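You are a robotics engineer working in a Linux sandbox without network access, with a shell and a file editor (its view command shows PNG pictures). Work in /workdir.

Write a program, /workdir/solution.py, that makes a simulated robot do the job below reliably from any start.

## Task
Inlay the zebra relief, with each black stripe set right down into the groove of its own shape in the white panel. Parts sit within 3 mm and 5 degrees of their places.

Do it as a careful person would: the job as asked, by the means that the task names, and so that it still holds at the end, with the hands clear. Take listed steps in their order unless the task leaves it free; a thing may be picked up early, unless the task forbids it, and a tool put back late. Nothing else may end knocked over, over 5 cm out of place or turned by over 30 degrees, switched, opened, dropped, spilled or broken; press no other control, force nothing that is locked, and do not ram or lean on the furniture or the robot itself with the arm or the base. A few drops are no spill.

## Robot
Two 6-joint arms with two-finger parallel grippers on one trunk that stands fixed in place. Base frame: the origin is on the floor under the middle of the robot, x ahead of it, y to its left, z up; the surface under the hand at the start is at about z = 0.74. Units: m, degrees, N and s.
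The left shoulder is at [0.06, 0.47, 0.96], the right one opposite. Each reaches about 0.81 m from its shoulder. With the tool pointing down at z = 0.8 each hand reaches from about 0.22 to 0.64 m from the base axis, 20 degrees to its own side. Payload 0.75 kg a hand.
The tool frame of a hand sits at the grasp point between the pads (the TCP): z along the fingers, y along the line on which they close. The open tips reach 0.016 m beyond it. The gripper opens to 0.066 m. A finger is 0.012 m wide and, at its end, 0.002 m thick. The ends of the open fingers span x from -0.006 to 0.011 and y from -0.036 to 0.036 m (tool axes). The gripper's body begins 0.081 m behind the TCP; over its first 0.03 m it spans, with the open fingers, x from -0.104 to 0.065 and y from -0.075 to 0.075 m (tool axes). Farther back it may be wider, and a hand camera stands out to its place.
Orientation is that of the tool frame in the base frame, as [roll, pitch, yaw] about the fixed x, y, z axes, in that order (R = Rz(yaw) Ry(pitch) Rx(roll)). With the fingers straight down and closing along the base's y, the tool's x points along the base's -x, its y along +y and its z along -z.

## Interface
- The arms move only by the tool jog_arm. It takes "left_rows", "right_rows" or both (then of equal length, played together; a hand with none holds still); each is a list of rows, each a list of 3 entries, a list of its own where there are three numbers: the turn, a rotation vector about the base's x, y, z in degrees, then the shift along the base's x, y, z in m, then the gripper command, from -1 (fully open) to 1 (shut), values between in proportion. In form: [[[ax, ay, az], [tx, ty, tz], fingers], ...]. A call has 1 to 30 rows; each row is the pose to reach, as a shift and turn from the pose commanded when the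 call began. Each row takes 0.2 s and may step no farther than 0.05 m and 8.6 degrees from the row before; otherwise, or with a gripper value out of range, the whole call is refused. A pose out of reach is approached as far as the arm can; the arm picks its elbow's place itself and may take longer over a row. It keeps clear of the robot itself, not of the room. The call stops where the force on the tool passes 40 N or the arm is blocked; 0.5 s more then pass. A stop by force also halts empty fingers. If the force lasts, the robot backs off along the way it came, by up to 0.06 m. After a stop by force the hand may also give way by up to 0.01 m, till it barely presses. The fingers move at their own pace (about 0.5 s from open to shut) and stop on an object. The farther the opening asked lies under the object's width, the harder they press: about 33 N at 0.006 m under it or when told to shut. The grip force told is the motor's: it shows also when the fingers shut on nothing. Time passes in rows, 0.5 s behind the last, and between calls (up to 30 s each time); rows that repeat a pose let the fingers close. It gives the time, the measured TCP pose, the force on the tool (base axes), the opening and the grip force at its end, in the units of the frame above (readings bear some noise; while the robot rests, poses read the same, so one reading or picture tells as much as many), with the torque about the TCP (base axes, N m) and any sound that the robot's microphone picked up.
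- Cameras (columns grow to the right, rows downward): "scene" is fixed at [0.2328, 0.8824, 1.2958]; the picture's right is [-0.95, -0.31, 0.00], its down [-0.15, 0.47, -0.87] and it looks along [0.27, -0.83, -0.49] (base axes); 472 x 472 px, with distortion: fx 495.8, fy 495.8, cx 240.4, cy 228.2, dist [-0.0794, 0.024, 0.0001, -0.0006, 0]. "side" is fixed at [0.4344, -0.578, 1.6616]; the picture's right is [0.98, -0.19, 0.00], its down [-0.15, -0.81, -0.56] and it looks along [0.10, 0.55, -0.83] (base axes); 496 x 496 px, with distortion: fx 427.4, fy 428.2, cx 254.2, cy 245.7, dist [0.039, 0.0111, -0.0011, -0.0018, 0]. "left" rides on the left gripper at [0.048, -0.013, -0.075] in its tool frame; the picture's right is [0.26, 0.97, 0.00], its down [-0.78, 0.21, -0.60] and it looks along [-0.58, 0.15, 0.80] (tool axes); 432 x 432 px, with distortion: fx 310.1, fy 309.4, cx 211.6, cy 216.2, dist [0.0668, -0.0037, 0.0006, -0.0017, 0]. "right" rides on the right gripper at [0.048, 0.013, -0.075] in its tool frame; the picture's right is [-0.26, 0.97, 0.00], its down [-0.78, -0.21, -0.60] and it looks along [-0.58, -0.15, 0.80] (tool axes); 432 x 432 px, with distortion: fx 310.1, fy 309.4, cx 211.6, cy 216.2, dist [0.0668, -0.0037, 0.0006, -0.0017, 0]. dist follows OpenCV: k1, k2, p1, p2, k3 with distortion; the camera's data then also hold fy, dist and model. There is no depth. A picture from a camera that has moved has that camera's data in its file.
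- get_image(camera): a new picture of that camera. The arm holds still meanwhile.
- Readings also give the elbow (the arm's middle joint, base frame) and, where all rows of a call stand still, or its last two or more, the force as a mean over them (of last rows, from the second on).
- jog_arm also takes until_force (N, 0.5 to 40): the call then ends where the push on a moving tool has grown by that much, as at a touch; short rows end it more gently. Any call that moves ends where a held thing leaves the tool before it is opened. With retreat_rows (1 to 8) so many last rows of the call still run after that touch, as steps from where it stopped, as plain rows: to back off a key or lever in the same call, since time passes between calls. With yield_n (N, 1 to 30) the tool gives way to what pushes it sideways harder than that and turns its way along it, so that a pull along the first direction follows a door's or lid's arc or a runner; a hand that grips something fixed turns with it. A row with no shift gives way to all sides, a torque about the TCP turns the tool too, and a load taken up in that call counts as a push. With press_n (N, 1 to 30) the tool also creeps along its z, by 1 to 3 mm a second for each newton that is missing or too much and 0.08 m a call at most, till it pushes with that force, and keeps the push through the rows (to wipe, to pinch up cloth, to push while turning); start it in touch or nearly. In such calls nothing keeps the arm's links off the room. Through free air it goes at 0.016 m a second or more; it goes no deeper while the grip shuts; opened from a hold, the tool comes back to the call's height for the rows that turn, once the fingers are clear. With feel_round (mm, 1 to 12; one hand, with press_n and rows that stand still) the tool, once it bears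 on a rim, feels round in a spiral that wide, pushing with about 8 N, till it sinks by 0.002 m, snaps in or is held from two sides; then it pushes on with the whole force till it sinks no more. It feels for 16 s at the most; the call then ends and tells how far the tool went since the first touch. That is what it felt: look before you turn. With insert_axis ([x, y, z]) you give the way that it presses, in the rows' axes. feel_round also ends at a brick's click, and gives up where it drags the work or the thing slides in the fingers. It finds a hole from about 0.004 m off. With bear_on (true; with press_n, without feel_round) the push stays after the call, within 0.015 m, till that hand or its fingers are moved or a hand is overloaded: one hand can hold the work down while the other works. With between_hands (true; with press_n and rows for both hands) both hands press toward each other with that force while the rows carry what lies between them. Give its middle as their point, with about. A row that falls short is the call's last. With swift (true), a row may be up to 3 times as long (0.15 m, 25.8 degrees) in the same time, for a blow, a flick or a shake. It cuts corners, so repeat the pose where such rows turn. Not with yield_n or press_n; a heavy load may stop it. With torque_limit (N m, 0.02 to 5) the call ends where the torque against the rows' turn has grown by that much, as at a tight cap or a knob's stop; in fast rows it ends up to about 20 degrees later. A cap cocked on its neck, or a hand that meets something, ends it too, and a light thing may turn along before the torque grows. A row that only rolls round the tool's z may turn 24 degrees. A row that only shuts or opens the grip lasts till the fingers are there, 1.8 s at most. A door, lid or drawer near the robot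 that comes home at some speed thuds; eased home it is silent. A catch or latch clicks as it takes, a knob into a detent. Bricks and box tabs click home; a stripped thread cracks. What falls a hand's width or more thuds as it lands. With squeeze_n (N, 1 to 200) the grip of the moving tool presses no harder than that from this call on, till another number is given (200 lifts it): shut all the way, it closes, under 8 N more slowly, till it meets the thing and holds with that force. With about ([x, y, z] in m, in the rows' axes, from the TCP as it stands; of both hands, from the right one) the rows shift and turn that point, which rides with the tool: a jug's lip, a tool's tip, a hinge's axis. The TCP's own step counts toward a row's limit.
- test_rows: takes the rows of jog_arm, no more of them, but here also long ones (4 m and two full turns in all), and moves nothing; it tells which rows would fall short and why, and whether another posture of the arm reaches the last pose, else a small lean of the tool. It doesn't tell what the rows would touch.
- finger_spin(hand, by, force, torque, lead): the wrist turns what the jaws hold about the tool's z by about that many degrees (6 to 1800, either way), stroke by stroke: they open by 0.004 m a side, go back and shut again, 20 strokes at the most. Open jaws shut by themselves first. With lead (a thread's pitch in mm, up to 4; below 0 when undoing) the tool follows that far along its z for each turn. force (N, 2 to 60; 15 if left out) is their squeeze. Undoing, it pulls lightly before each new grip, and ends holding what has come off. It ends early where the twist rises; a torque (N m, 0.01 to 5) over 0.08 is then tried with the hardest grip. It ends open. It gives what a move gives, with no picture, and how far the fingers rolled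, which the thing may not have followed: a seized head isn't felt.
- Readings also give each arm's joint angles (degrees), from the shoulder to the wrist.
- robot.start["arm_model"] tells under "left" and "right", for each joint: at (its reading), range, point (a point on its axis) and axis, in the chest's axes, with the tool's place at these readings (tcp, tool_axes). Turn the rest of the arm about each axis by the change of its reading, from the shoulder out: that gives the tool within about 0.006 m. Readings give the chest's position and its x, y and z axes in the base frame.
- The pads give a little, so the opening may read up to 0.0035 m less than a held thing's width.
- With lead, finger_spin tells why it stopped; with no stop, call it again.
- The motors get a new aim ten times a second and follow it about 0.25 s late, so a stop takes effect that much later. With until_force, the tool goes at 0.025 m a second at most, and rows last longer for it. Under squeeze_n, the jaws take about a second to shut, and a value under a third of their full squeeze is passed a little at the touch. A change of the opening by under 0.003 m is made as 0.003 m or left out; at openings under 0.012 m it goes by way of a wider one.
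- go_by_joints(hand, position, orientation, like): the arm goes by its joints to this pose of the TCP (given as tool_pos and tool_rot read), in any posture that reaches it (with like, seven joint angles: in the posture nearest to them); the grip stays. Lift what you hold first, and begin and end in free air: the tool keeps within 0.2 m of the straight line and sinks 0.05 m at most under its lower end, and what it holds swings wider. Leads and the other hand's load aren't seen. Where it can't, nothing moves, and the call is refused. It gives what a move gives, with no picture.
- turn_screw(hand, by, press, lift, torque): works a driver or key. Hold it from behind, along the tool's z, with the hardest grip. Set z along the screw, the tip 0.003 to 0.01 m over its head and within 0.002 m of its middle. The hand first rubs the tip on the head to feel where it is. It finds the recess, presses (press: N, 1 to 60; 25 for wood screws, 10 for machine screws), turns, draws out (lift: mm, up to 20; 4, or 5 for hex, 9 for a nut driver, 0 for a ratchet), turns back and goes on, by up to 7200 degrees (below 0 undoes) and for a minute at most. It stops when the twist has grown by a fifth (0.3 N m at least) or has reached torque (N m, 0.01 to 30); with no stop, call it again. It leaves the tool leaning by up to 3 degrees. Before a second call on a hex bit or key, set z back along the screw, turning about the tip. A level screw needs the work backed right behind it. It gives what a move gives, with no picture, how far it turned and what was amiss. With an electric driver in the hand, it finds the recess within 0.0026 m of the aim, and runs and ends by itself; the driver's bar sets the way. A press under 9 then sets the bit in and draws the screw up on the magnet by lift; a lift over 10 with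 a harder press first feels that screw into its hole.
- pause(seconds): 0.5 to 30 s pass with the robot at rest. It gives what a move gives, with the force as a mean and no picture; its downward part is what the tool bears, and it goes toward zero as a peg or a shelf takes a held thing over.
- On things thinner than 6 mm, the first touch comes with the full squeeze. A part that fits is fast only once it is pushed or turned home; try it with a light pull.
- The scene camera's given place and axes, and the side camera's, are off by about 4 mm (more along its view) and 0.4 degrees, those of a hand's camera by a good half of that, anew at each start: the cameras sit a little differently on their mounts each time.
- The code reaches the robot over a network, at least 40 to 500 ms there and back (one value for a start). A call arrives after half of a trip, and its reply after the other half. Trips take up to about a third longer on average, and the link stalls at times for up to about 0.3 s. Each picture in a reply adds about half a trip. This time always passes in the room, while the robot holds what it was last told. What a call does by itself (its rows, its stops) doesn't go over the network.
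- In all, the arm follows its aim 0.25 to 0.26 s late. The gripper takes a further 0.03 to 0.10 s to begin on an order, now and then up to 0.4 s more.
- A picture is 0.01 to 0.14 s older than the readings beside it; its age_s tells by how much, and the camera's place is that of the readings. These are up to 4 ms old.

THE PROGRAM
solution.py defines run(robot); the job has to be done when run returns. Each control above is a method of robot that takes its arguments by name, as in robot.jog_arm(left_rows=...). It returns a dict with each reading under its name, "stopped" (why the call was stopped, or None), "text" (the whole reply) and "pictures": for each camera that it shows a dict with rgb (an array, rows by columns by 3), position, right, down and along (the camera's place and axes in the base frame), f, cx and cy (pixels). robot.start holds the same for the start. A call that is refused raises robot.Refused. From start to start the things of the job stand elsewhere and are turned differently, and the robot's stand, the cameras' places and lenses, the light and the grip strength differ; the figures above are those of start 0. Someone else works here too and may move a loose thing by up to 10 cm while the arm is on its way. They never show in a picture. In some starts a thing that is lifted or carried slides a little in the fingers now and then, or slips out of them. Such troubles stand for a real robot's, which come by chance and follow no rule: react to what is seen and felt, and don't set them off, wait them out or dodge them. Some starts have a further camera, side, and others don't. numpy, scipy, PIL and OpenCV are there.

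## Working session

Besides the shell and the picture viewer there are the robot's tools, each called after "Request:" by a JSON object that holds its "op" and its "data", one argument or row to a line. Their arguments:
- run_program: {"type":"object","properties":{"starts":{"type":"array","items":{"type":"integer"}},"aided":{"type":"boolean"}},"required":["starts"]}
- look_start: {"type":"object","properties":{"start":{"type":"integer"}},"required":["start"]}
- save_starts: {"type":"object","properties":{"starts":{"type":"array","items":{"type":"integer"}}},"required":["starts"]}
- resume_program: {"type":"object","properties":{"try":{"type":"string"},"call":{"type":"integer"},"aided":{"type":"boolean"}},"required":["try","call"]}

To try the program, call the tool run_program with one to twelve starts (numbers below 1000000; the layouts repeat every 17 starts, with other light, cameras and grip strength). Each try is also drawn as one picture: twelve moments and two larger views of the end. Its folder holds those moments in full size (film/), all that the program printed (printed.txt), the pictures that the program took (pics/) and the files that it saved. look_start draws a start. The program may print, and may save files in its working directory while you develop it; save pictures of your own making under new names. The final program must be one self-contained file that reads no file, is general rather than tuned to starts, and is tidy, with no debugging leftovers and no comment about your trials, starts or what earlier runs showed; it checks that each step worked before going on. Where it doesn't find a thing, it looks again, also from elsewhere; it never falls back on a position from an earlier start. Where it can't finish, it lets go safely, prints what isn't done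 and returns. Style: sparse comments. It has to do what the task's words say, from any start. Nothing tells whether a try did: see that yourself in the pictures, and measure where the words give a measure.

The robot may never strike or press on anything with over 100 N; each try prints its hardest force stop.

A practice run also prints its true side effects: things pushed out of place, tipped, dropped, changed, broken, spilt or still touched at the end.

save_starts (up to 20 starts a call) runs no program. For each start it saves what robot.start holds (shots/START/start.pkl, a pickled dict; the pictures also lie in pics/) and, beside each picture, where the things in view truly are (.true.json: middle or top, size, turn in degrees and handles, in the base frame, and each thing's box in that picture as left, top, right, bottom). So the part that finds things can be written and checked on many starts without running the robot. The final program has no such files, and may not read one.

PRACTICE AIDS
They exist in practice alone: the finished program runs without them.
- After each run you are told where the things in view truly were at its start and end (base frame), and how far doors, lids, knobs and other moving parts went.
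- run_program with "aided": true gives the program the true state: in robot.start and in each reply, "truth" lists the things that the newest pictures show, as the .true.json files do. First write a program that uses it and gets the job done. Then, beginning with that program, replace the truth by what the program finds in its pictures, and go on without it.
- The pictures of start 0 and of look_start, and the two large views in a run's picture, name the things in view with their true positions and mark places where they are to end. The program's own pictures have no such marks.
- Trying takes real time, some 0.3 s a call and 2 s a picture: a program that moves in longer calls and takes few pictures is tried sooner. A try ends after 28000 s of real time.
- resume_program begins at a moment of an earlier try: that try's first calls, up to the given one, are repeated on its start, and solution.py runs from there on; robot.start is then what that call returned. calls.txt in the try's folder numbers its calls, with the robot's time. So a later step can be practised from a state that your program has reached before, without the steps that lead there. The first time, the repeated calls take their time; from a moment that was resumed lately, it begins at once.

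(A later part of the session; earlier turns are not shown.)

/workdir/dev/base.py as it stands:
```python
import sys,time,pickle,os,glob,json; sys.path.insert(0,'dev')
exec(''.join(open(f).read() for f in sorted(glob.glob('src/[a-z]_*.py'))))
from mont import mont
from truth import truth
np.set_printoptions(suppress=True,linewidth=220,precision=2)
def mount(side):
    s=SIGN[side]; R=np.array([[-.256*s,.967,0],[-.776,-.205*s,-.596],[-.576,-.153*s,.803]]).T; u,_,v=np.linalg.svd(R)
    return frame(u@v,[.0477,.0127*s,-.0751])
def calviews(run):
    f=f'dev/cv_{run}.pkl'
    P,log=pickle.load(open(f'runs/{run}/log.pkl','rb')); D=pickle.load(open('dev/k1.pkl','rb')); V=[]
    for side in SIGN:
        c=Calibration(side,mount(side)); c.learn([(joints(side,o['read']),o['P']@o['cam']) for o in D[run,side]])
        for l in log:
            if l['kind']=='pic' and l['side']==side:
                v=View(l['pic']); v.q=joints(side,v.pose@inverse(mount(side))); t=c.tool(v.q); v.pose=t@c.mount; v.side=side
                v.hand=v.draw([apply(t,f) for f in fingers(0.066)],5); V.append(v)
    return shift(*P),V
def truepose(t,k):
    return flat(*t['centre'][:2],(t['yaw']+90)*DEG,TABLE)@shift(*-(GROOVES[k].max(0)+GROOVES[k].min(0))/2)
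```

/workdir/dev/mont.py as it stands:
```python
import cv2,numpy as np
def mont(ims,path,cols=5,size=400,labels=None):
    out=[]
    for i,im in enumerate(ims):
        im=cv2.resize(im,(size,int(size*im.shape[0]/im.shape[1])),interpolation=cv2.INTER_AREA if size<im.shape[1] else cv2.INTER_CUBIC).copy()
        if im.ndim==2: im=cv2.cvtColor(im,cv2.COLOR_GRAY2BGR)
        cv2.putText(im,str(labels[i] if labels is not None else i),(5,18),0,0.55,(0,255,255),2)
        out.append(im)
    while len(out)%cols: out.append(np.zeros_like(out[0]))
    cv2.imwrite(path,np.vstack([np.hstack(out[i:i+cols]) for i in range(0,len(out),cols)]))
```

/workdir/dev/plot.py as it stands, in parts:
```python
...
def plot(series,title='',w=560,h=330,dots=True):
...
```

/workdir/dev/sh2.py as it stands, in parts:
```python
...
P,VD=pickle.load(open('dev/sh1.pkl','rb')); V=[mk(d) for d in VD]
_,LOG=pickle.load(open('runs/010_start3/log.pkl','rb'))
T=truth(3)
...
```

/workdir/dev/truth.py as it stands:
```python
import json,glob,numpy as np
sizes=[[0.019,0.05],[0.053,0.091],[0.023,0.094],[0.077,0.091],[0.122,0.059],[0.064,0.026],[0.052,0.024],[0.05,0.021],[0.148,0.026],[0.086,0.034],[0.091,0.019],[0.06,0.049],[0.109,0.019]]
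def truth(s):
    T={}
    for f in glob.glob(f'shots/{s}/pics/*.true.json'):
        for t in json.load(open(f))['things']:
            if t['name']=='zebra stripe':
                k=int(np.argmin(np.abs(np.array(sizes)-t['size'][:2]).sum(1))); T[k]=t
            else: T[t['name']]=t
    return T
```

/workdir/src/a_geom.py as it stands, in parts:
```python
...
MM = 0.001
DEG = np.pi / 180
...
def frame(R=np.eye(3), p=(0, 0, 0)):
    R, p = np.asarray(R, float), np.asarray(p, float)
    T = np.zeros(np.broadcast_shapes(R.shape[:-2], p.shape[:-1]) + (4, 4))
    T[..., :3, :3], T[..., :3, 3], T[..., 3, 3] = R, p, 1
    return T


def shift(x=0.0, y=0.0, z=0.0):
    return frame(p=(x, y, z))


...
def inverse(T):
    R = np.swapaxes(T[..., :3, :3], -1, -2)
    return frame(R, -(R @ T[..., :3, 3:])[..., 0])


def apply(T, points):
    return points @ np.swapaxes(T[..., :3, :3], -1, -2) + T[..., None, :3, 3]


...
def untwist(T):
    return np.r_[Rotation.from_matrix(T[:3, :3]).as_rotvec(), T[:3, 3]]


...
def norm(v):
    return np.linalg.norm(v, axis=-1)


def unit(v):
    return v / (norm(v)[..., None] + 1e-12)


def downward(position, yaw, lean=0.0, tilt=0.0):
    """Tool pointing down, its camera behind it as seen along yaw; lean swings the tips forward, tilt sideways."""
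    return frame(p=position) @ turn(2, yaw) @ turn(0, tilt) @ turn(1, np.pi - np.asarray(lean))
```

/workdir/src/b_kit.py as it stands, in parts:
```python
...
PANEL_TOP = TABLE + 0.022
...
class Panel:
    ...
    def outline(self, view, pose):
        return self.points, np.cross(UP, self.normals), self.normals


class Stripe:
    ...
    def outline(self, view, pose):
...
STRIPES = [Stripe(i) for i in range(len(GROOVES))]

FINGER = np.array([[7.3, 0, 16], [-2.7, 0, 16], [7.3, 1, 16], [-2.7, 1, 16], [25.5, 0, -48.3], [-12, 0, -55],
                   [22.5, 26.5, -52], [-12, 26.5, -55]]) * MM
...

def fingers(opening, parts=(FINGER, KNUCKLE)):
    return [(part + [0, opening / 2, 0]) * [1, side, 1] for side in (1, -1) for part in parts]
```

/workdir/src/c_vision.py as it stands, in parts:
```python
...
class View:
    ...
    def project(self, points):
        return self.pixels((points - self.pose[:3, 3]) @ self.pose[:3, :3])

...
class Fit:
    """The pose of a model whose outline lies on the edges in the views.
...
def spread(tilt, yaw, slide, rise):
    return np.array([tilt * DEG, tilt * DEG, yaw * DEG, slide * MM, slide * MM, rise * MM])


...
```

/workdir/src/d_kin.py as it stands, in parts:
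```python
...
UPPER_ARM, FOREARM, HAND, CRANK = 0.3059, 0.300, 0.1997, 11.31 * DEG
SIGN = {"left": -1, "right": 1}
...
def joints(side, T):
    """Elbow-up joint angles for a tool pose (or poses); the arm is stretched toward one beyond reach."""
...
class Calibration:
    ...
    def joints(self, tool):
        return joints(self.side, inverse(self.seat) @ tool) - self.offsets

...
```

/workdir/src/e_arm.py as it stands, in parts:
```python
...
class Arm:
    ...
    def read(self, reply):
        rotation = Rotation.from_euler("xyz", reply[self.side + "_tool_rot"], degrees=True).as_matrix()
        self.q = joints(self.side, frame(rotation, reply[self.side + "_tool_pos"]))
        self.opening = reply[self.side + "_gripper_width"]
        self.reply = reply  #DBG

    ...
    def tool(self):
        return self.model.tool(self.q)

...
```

View /workdir/view/t.png

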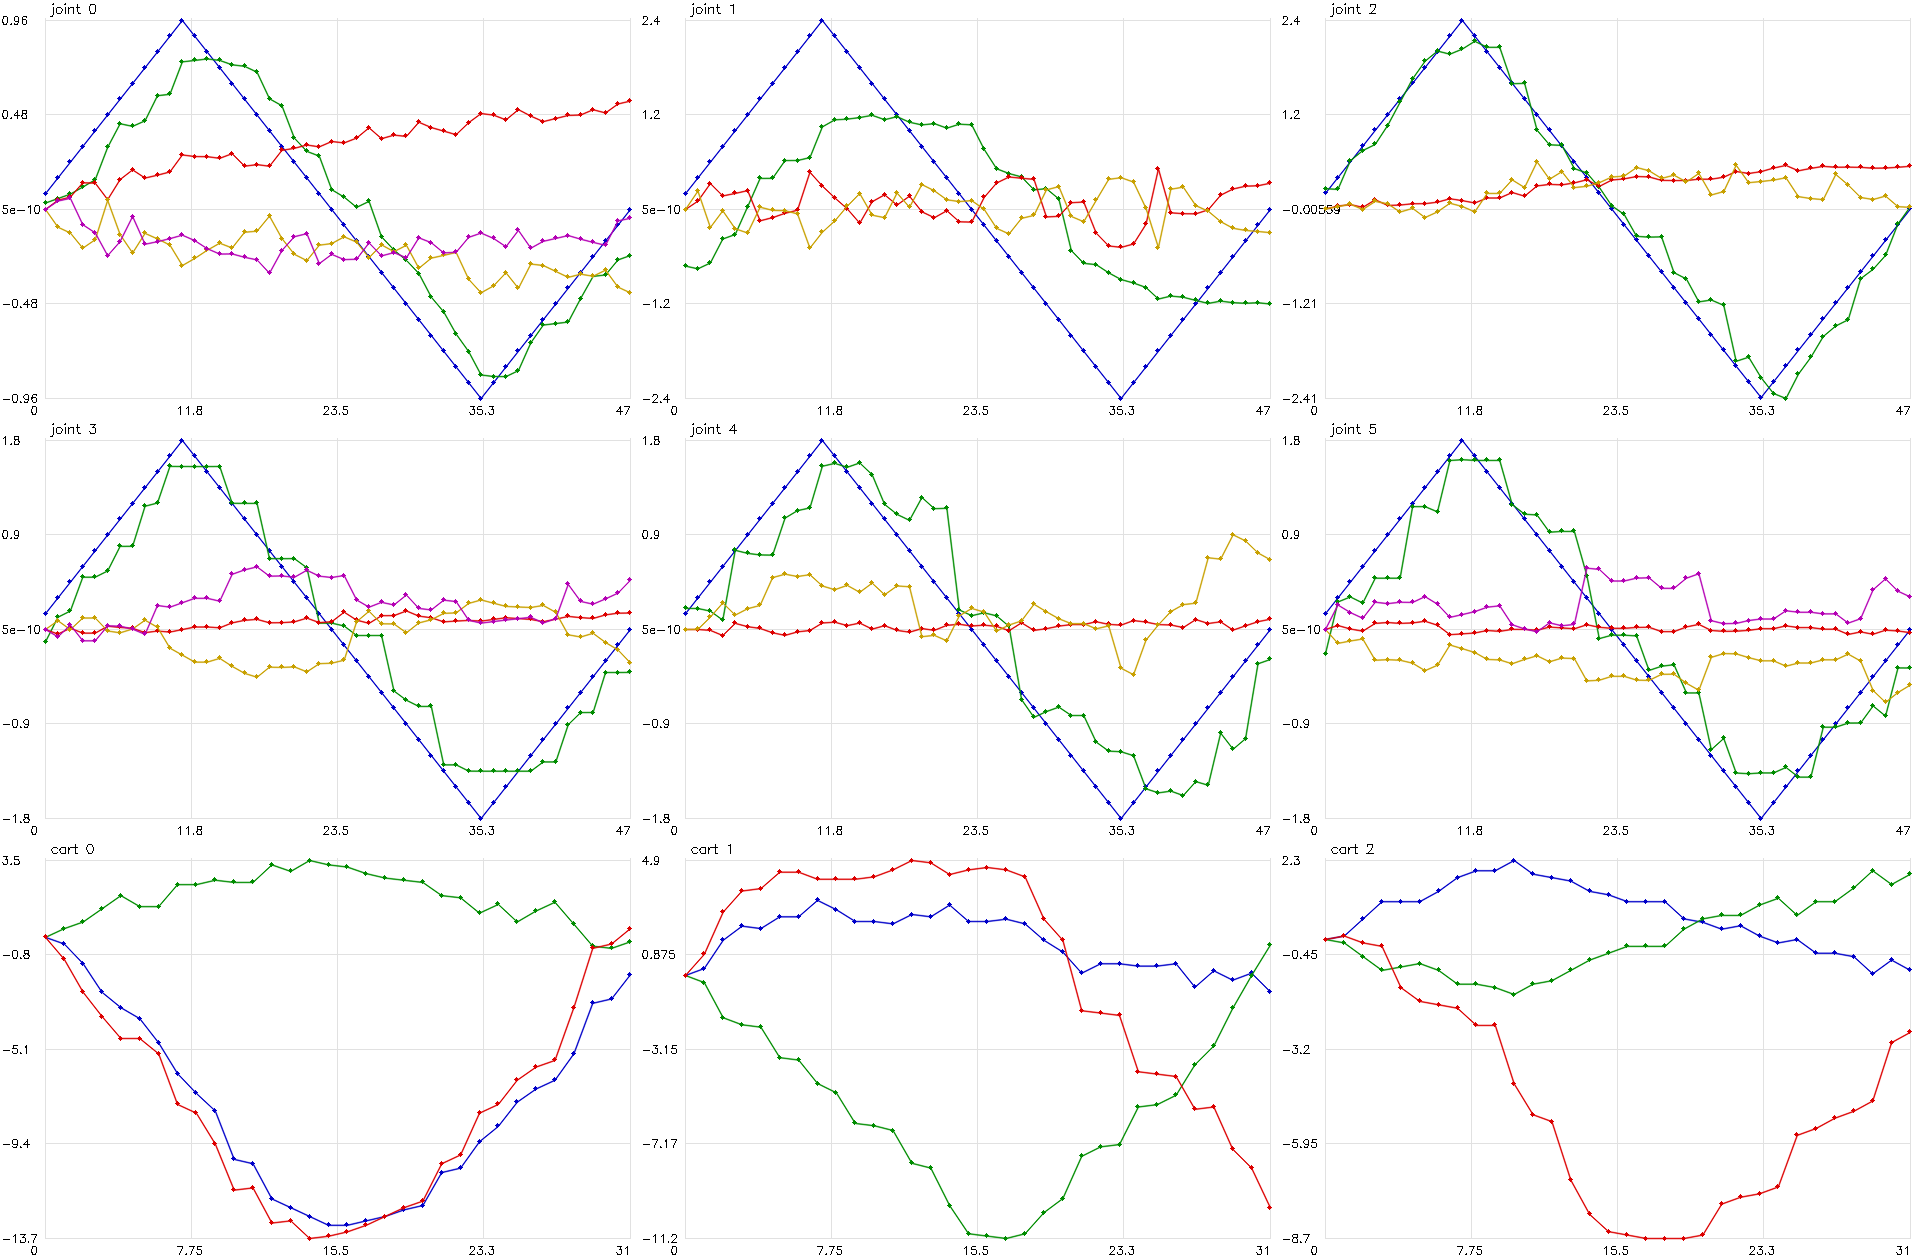

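```bash
cd /workdir && sed -n '/^class Arm/,/^def run/p' runs/008_start3/solution.py | head -50; cat > dev/s5.py <<'EOF'
from base import *
from plot import plot,grid as pgrid
P,log=pickle.load(open('runs/008_start3/log.pkl','rb'))
print([ (l['kind'],list(l)) for l in log[:3]])
EOF
python dev/s5.py
```

```text
[('move', ['kind', 'side', 'cmd', 'reply']), ('move', ['kind', 'side', 'cmd', 'reply']), ('pic', ['kind', 'tag', 'side', 'pic', 'reply'])]
```

```bash
cd /workdir && cat > dev/s5.py <<'EOF'
from base import *
from plot import plot,grid as pgrid
def rq(r,s): return joints(s,frame(Rotation.from_euler('xyz',r[s+'_tool_rot'],degrees=True).as_matrix(),r[s+'_tool_pos']))
D={}
for run in ('008_start3','008_start7'):
  P,log=pickle.load(open(f'runs/{run}/log.pkl','rb'))
  for s in SIGN:
    m=[l for l in log if l['kind']=='move' and l['side']==s]
    c=m[0]['cmd']
    A=np.array([l['cmd'] if np.ndim(l['cmd'][0])==0 else joints(s,frame(l['cmd'][1],l['cmd'][0])) for l in m]); Q=np.array([rq(l['reply'],s) for l in m])
    D[run,s]=(A[1:],Q[1:],np.diff(Q,axis=0))
ims=[]
for j in (1,2,4,0):
    ser=[]
    for key,(A,Q,d) in D.items():
        r=UPPER_ARM*np.sin(Q[:,1]+CRANK)+FOREARM*np.sin(Q[:,1]+Q[:,2]) if j in(1,0) else np.sin(Q[:,1]+Q[:,2]) if j==2 else np.sin(Q[:,1]+Q[:,2]+Q[:,4])
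        L=(A-Q)[:,j]/DEG
        for sg in (1,-1):
            ok=(d[:,j]*sg>1*DEG)&(abs(L)<5)
            o=np.argsort(r[ok]); ser.append((r[ok][o],L[ok][o]))
            if ok.sum()>4: p=np.polyfit(r[ok],L[ok],1); print(j,key,sg,ok.sum(),p,np.std(L[ok]-np.polyval(p,r[ok])))
    ims.append(plot(ser,f'joint {j}',w=800,h=500))
pgrid(ims,'view/t.png',2)
EOF
python dev/s5.py
```

```text
Traceback (most recent call last):
  File "/workdir/dev/s5.py", line 10, in <module>
    A=np.array([l['cmd'] if np.ndim(l['cmd'][0])==0 else joints(s,frame(l['cmd'][1],l['cmd'][0])) for l in m]); Q=np.array([rq(l['reply'],s) for l in m])
                                                                  ~~~~~^^^^^^^^^^^^^^^^^^^^^^^^^
  File "<string>", line 18, in frame
ValueError: could not broadcast input array from shape (4,) into shape (3,3)
```

View /workdir/view/t.png

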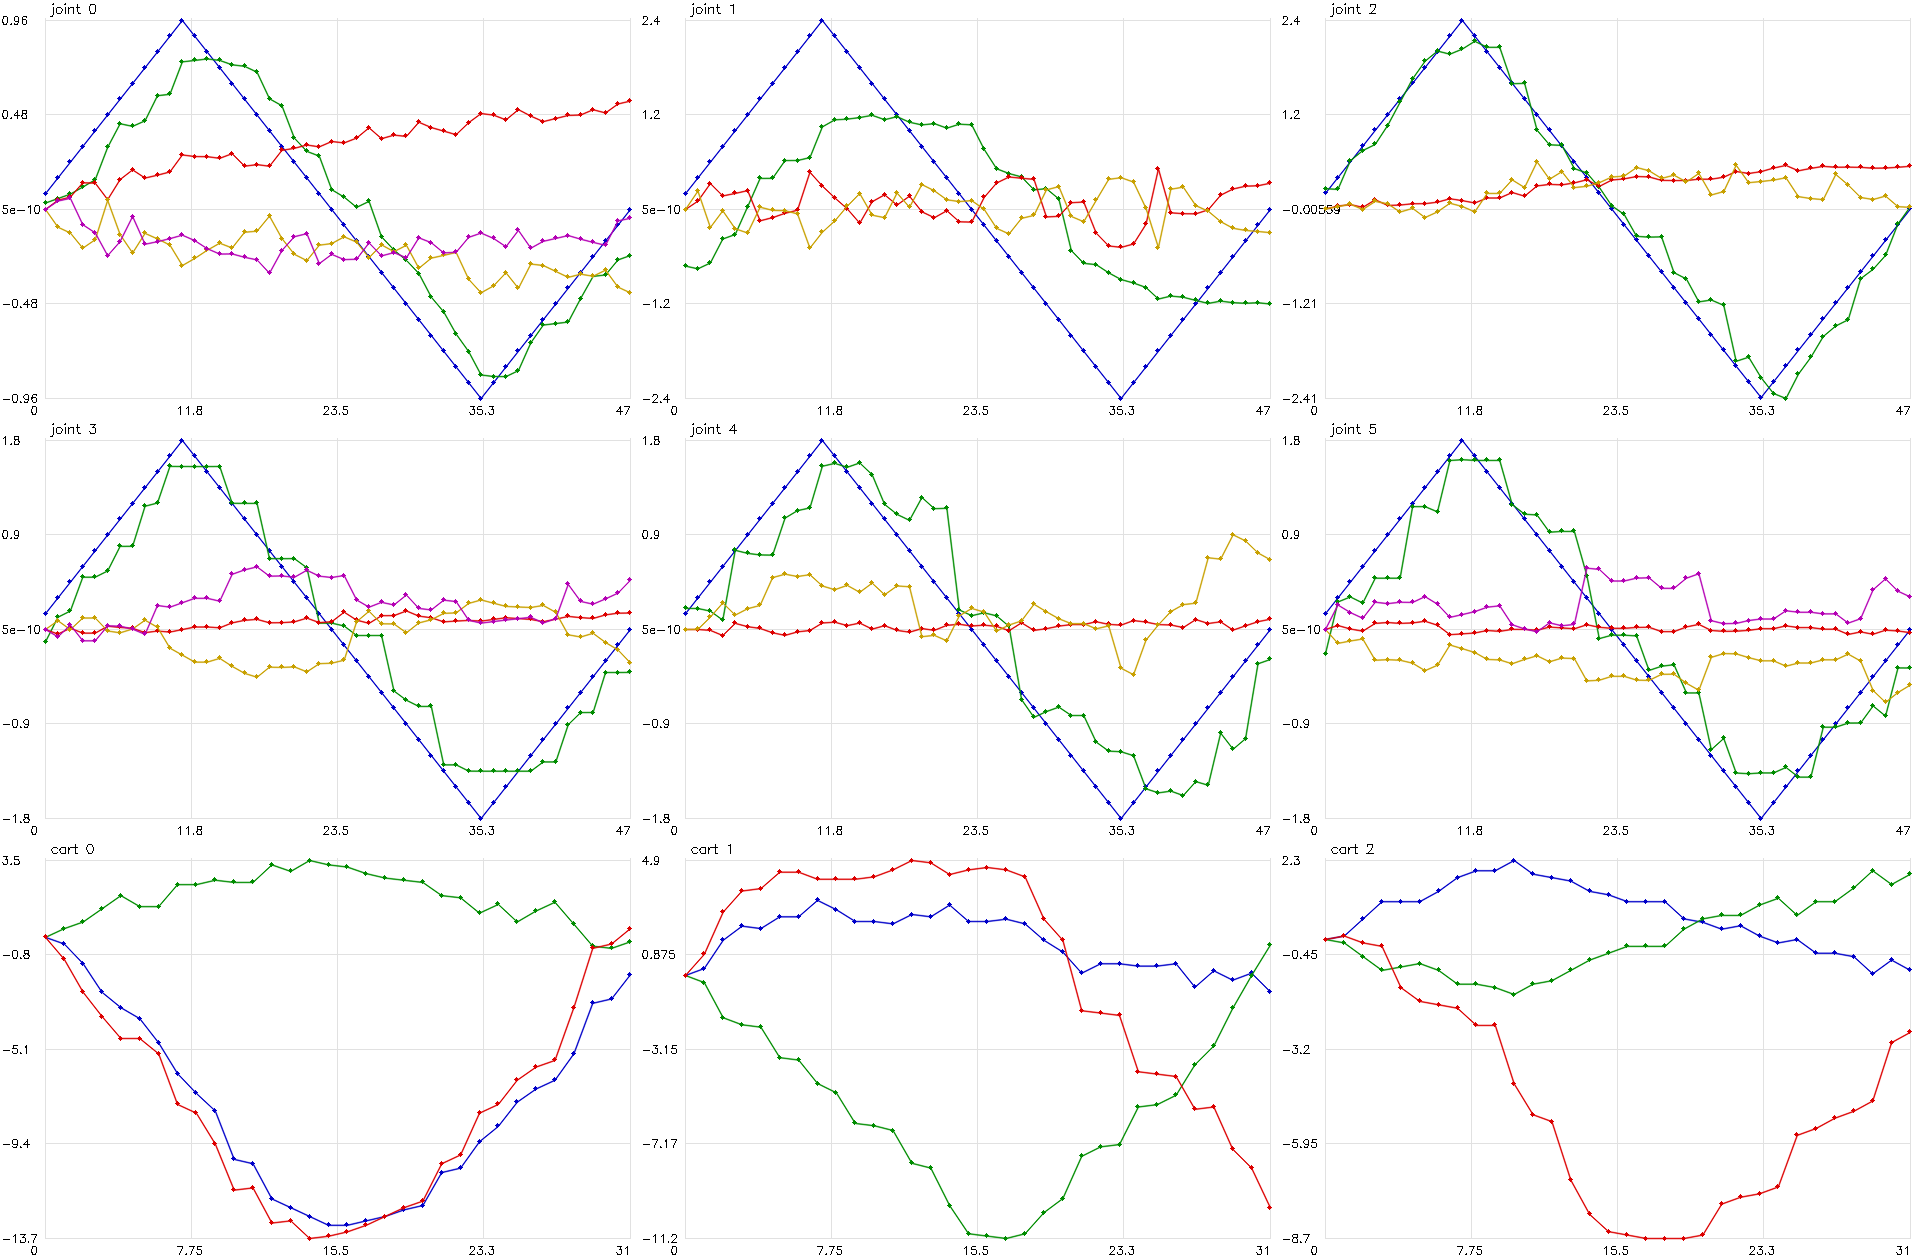

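```bash
cd /workdir && sed -i "s/A=np.array(\[l\['cmd'\] if.*for l in m\]); Q=/A=np.array([joints(s,l['cmd']) for l in m]); Q=/" dev/s5.py && python dev/s5.py
```

```text
1 ('008_start3', 'left') 1 21 [-5.11  2.73] 0.6295252754807542
1 ('008_start3', 'left') -1 23 [-5.48  0.62] 0.4325414304396166
1 ('008_start3', 'right') 1 21 [-24.86  13.48] 0.8695591944749695
1 ('008_start3', 'right') -1 21 [-7.98  2.11] 0.5525199900882054
1 ('008_start7', 'left') 1 22 [-4.66  2.68] 0.7855619487069653
1 ('008_start7', 'left') -1 20 [-7.87  1.98] 0.32473977073984023
1 ('008_start7', 'right') 1 23 [-24.46  13.48] 0.7800753300392205
1 ('008_start7', 'right') -1 20 [-9.32  2.65] 0.5249851445010414
2 ('008_start3', 'left') 1 20 [-0.16  0.58] 0.5889063373862771
2 ('008_start3', 'left') -1 24 [ 4.73 -4.54] 1.1871951147709012
2 ('008_start3', 'right') 1 25 [ 2.1 -0.9] 1.124745576557584
2 ('008_start3', 'right') -1 20 [ 38.04 -36.17] 1.7850646886392223
2 ('008_start7', 'left') 1 18 [ 0.96 -0.66] 0.6193110818922539
2 ('008_start7', 'left') -1 26 [ 2.95 -2.97] 1.3992999966294803
2 ('008_start7', 'right') 1 22 [ 7.37 -5.61] 1.0738697092260394
2 ('008_start7', 'right') -1 23 [ 34.43 -33.47] 1.6778673036313847
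4 ('008_start3', 'left') 1 24 [-0.84 -0.71] 1.1649160063385813
4 ('008_start3', 'left') -1 18 [ 0.37 -0.94] 0.700427595395844
4 ('008_start3', 'right') 1 20 [ 3.57 -1.42] 1.5432137758936237
4 ('008_start3', 'right') -1 24 [ 2.97 -2.95] 1.534977708588136
4 ('008_start7', 'left') 1 22 [-3.25 -0.45] 1.1627799415836204
4 ('008_start7', 'left') -1 21 [ 0.9  -1.04] 1.0678553533297934
4 ('008_start7', 'right') 1 20 [ 4.43 -0.81] 1.2201295166316133
4 ('008_start7', 'right') -1 24 [ 1.88 -2.19] 1.2779057342333604
0 ('008_start3', 'left') 1 23 [-0.96  0.84] 0.2195921800912077
0 ('008_start3', 'left') -1 19 [-2.48  1.08] 0.19183071317359335
0 ('008_start3', 'right') 1 23 [-2.8   1.92] 0.279888129780993
0 ('008_start3', 'right') -1 20 [-1.7   1.08] 0.24191885292858953
0 ('008_start7', 'left') 1 21 [-1.49  1.04] 0.24791318502474038
0 ('008_start7', 'left') -1 22 [-1.95  0.96] 0.39086071503625475
0 ('008_start7', 'right') 1 22 [-3.78  2.45] 0.27210739289915936
0 ('008_start7', 'right') -1 21 [-0.77  0.57] 0.2576276758556923
```

```bash
cd /workdir && cat > dev/ih1.py <<'EOF'
from base import *
U=np.r_[[DEG]*3,[MM]*3]
def mk(d):
    v=View.__new__(View); v.__dict__.update(d); return v
def grasps(k):
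    line=STRIPES[k].line[2:-2]; mid=(line[1:]+line[:-1])/2; d=line[1:]-line[:-1]
    for m,e in zip(mid,d):
        for flip in (0,1):
            for lean in range(-30,41,5):
                yield downward(m+[0,0,.007+.005*abs(np.sin(lean*DEG))],np.arctan2(e[1],e[0])+flip*np.pi,lean*DEG)@shift(-.0023,0,-.016)
P,LOG=pickle.load(open('runs/011_start3/log.pkl','rb')); P=shift(.492,.055,PANEL_TOP)
ims=[]
for k in (7,1,8):
    vs=[mk(d) for tag,j,d in LOG if j==k and tag=='over']
    g=min(grasps(k),key=lambda g:norm(untwist(inverse(P@STRIPES[k].seat@shift(z=.025)@g)@vs[0].tool)/U))
    for v in (vs[0],vs[7]):
        f=Fit(STRIPES[k],[v],v.tool@inverse(g),spread(1,2,1.5,1),np.array([3,2,1.5,1,.7])*MM); print(k,f.count,f.share,untwist(g@inverse(v.tool)@f.pose)/U)
        Z=2.5; im=cv2.resize((255*(v.rgb/255)**.6).astype(np.uint8)[...,::-1],None,fx=Z,fy=Z,interpolation=cv2.INTER_CUBIC)
        p=v.project(apply(f.pose,STRIPES[k].outline(v,f.pose)[0]))
        for q in p: cv2.circle(im,tuple(np.round((q+.5)*Z-.5).astype(int)),2,(0,0,255),-1)
        c,_=cv2.findContours(cv2.resize(v.hand.astype(np.uint8),None,fx=Z,fy=Z),cv2.RETR_LIST,cv2.CHAIN_APPROX_NONE); cv2.drawContours(im,c,-1,(0,255,0),1)
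        ims.append(im[:900,200:850])
cv2.imwrite('view/t.png',np.vstack([np.hstack(ims[0::2]),np.hstack(ims[1::2])]))
EOF
python dev/ih1.py
```

```text
7 18 0.6 [-0.08 -0.01  0.17 -0.16  1.47  0.08]
7 15 0.46875 [ 0.06  0.18  0.36 -0.66  0.24 -0.06]
1 42 0.7924528301886793 [ 0.07  0.36 -0.68 -1.    0.34  0.37]
1 36 0.6666666666666666 [ 0.07  0.64 -0.59 -0.88  0.52  0.54]
8 15 0.46875 [ 0.05 -0.05 -0.49  0.18 -0.15 -0.02]
8 14 0.45161290322580644 [ 0.16 -0.05 -1.42 -0.1  -0.35  0.01]
```

View /workdir/view/t.png

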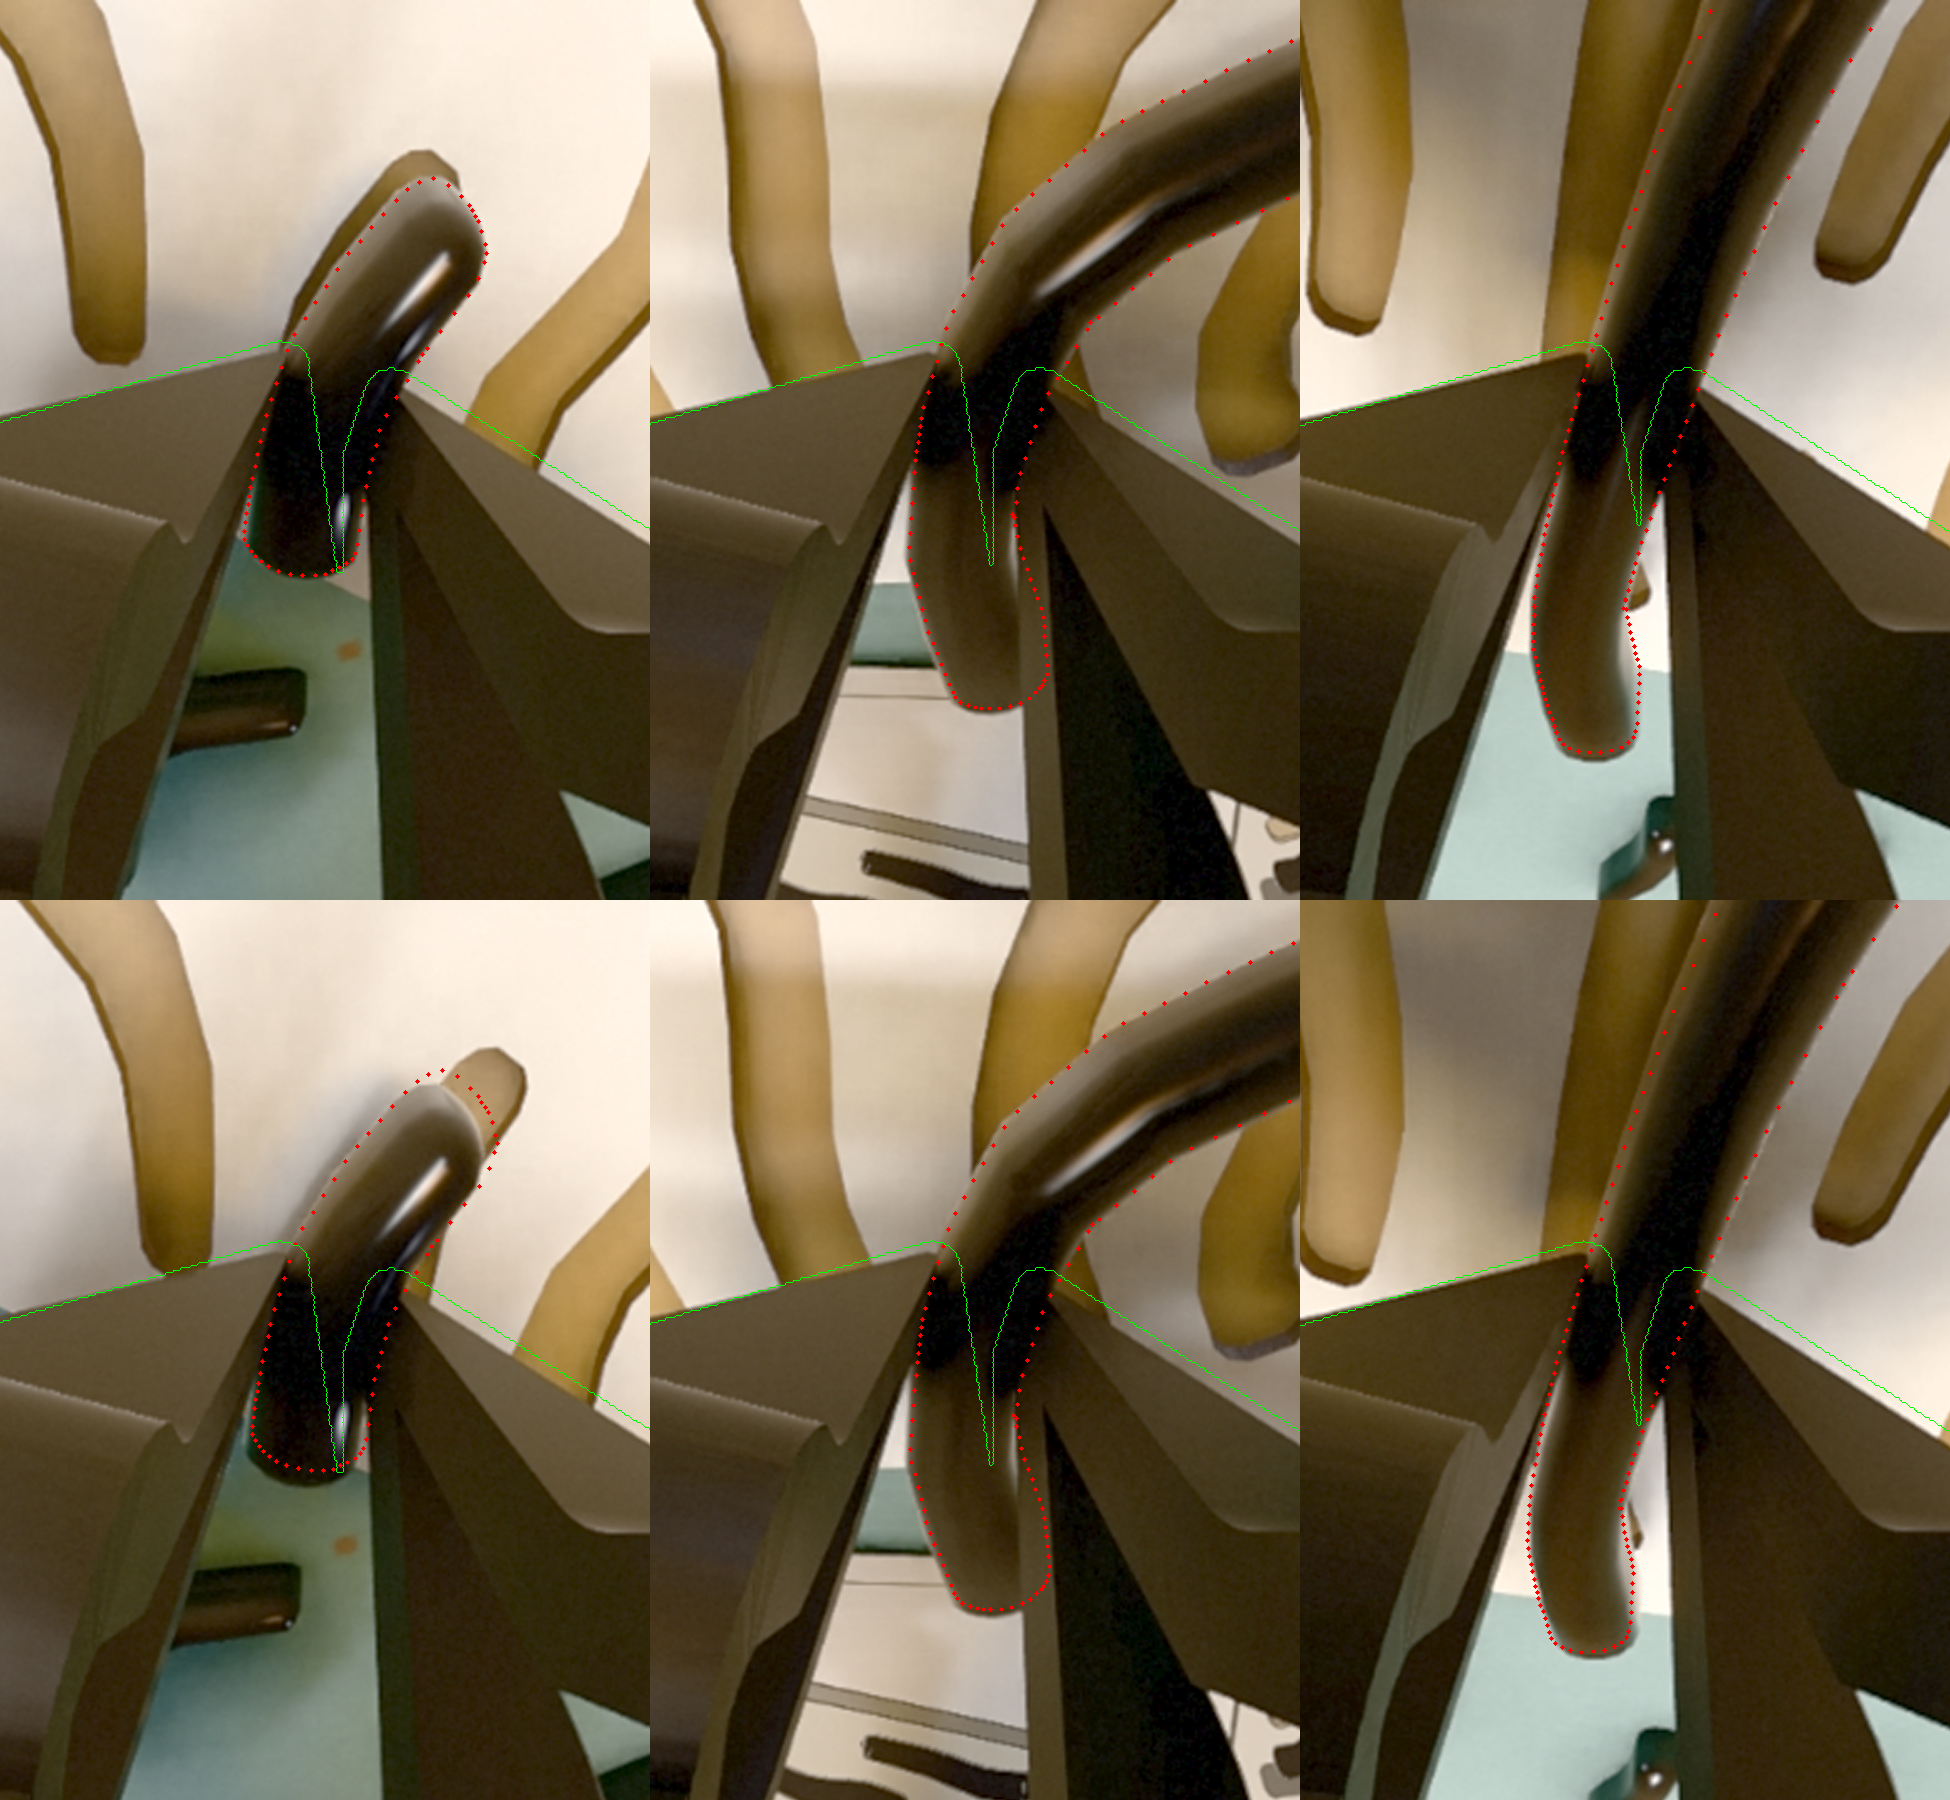

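```bash
cd /workdir && cat > dev/f2.py <<'EOF'
from base import *
def mk(d):
    v=View.__new__(View); v.__dict__.update(d); return v
P,LOG=pickle.load(open('runs/011_start3/log.pkl','rb')); P,L2=pickle.load(open('runs/010_start3/log.pkl','rb'))
vs=[[mk(d) for tag,j,d in LOG if j==8 and tag=='over'][0],[mk(d) for tag,j,d in L2 if tag=='low'][2],[mk(d) for tag,j,d in L2 if tag=='model'][6]]
ims=[]
for v in vs:
    Z=2; im=cv2.resize((255*(v.rgb/255)**.4).astype(np.uint8)[...,::-1],None,fx=Z,fy=Z,interpolation=cv2.INTER_CUBIC); ims.append(im.copy()); print(v.opening)
    for i,part in enumerate(fingers(v.opening)):
        uv=(v.project(apply(v.tool,part))+.5)*Z-.5
        cv2.polylines(im,[cv2.convexHull(uv.astype(np.int32))],True,(0,255,0) if i%2==0 else (255,100,0),1)
        if i%2==0:
            for n,q in enumerate(uv): cv2.circle(im,tuple(q.astype(int)),3,(0,0,255),-1); cv2.putText(im,str(n),tuple(q.astype(int)),0,.6,(0,255,255),1)
    ims.append(im)
cv2.imwrite('view/t.png',np.vstack([np.hstack(ims[i:i+2])[200:] for i in (0,2,4)]))
EOF
python dev/f2.py
```

```text
0.012
0.034
0.0655
```

View /workdir/view/t.png

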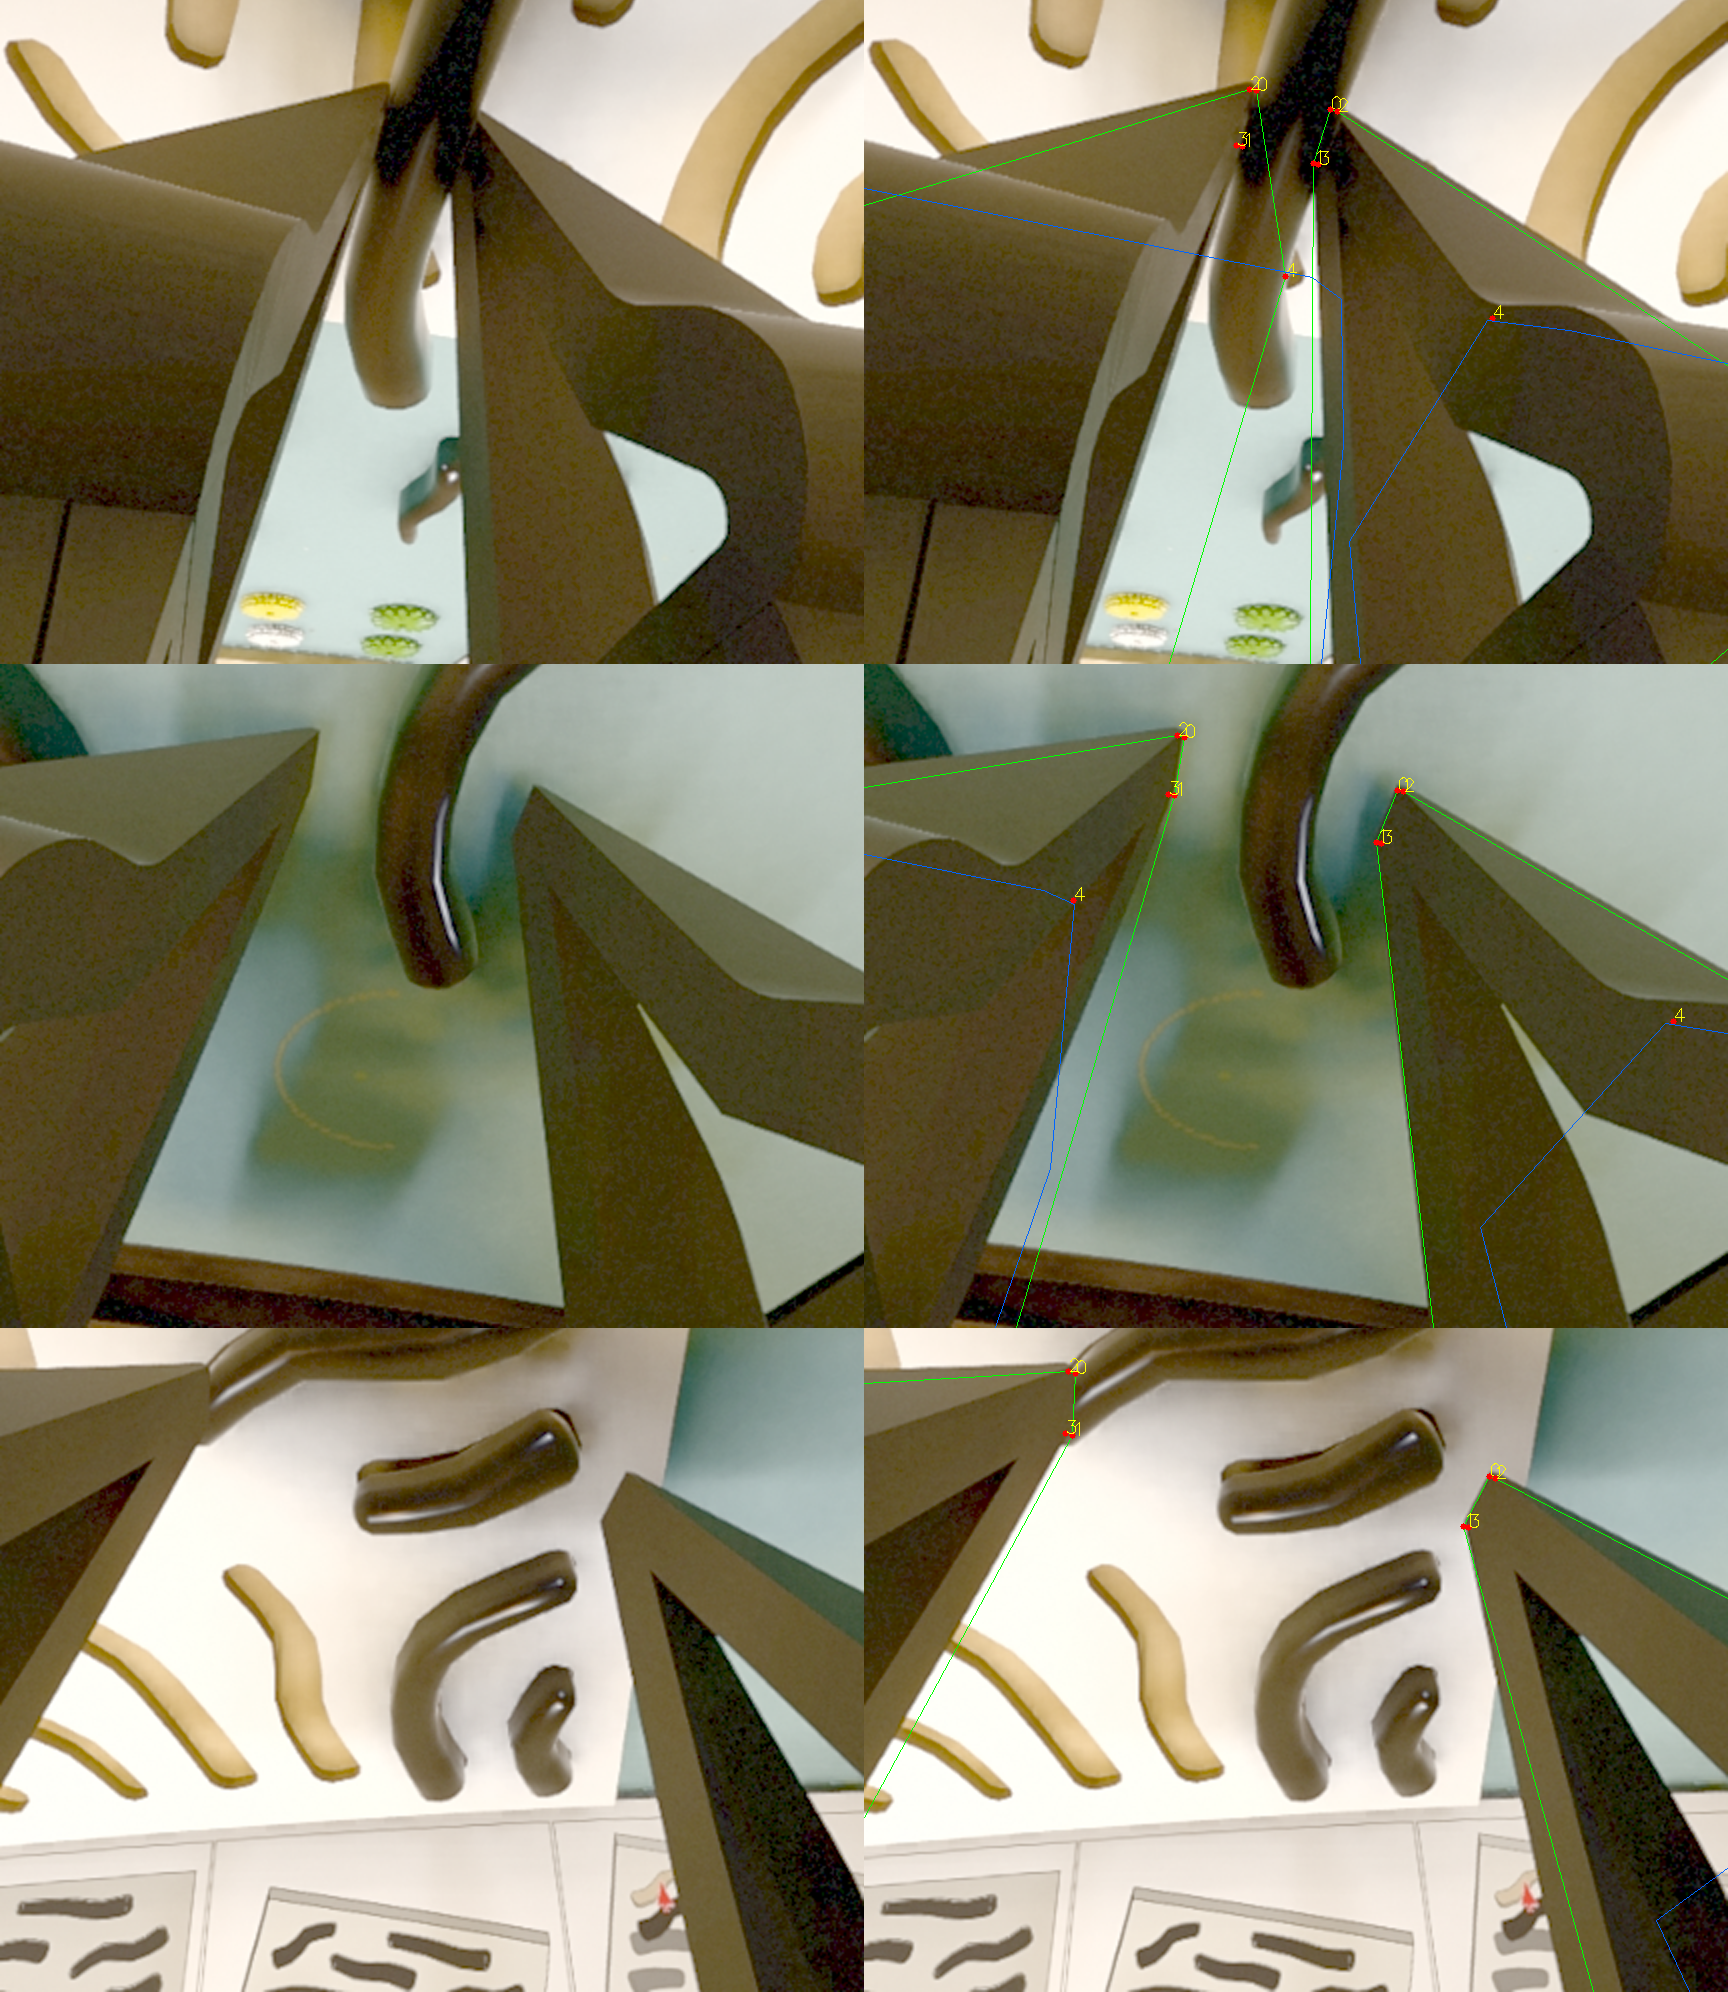

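```bash
cd /workdir && cat > dev/f3.py <<'EOF'
exec(open('dev/f2.py').read().split('ims=[]')[0])
px=lambda p:(np.array(p,float)+[0,200]+.5)/2-.5
def pr(i,side,p): v=vs[i]; return v.project(apply(v.tool,(np.atleast_2d(p)*MM+[0,v.opening/2,0])*[1,side,1]))
def line(obs,x0,zb):
    def r(x):
        o=[]
        for i,side,a,b in obs:
            u=pr(i,side,np.linspace([x[0],x[1],16],[x[2],x[3],zb],400))
            for q in (px(a),px(b)):
                j=min(norm(u-q).argmin(),398); t=unit(u[j+1]-u[j]); o.append((q-u[j])@[t[1],-t[0]])
        return np.array(o)
    s=optimize.least_squares(r,x0); print(s.x,s.fun)
line([(0,-1,(345,215),(215,660)),(0,1,(452,190),(468,660)),(1,-1,(310,135),(125,576)),(1,1,(512,178),(565,646)),(2,-1,(205,112),(0,458)),(2,1,(602,195),(718,664))],[-2.7,0,-12,3],-55)
line([(0,-1,(385,83),(80,157)),(0,1,(478,108),(805,318)),(1,-1,(318,65),(0,102)),(1,1,(535,122),(864,308)),(2,-1,(207,35),(0,42)),(2,1,(628,143),(864,265))],[7.3,1,22,26],-52)
def pt(obs):
    s=optimize.least_squares(lambda x:np.concatenate([pr(i,side,x)[0]-px(a) for i,side,a in obs]),[25,3,-48]); print(s.x,s.fun)
pt([(0,-1,(315,230)),(1,-1,(148,201)),(0,1,(630,303)),(1,1,(765,331))])
pt([(0,-1,(300,218)),(1,-1,(85,178)),(0,1,(705,306))])
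EOF
python dev/f3.py
```

```text
[ -4.22   0.96 -25.22   6.9 ] [-3.6  -1.94 -0.38 -2.8   2.51  0.36 -0.67 -3.69  0.96  0.09  1.99  4.5 ]
[ 7.82  2.38 21.73 31.88] [ 0.4   0.85 -0.29 -1.54  0.34 -2.28 -1.35 -0.08 -1.09 -1.12 -0.14 -0.29]
[ 19.15   6.21 -38.38] [-0.59  1.93  0.37  0.43  0.89 -1.6  -0.01 -0.86]
[ 24.42   7.22 -44.15] [-1.83  0.52  2.81  0.21  1.95 -0.12]
```

```bash
cd /workdir && python - <<'EOF'
s=open('src/b_kit.py').read()
a=s.index("FINGER = "); b=s.index("def fingers")
s=s[:a]+'''FINGER = np.array([[7.8, 0, 16], [-3.3, 0, 16], [7.8, 2.2, 16], [-3.3, 2.2, 16],
                   [22.5, 6.5, -52], [-19, 4, -55], [22, 32, -52], [-19, 32, -55]]) * MM
KNUCKLE = np.array([[x, y, z] for y in (7, 32)
                    for x, z in ((19, -38), (24.5, -44), (27, -52), (24, -60), (0, -65), (0, -38))]) * MM


'''+s[b:]
open('src/b_kit.py','w').write(s)
EOF
python dev/f2.py
```

```text
0.012
0.034
0.0655
```

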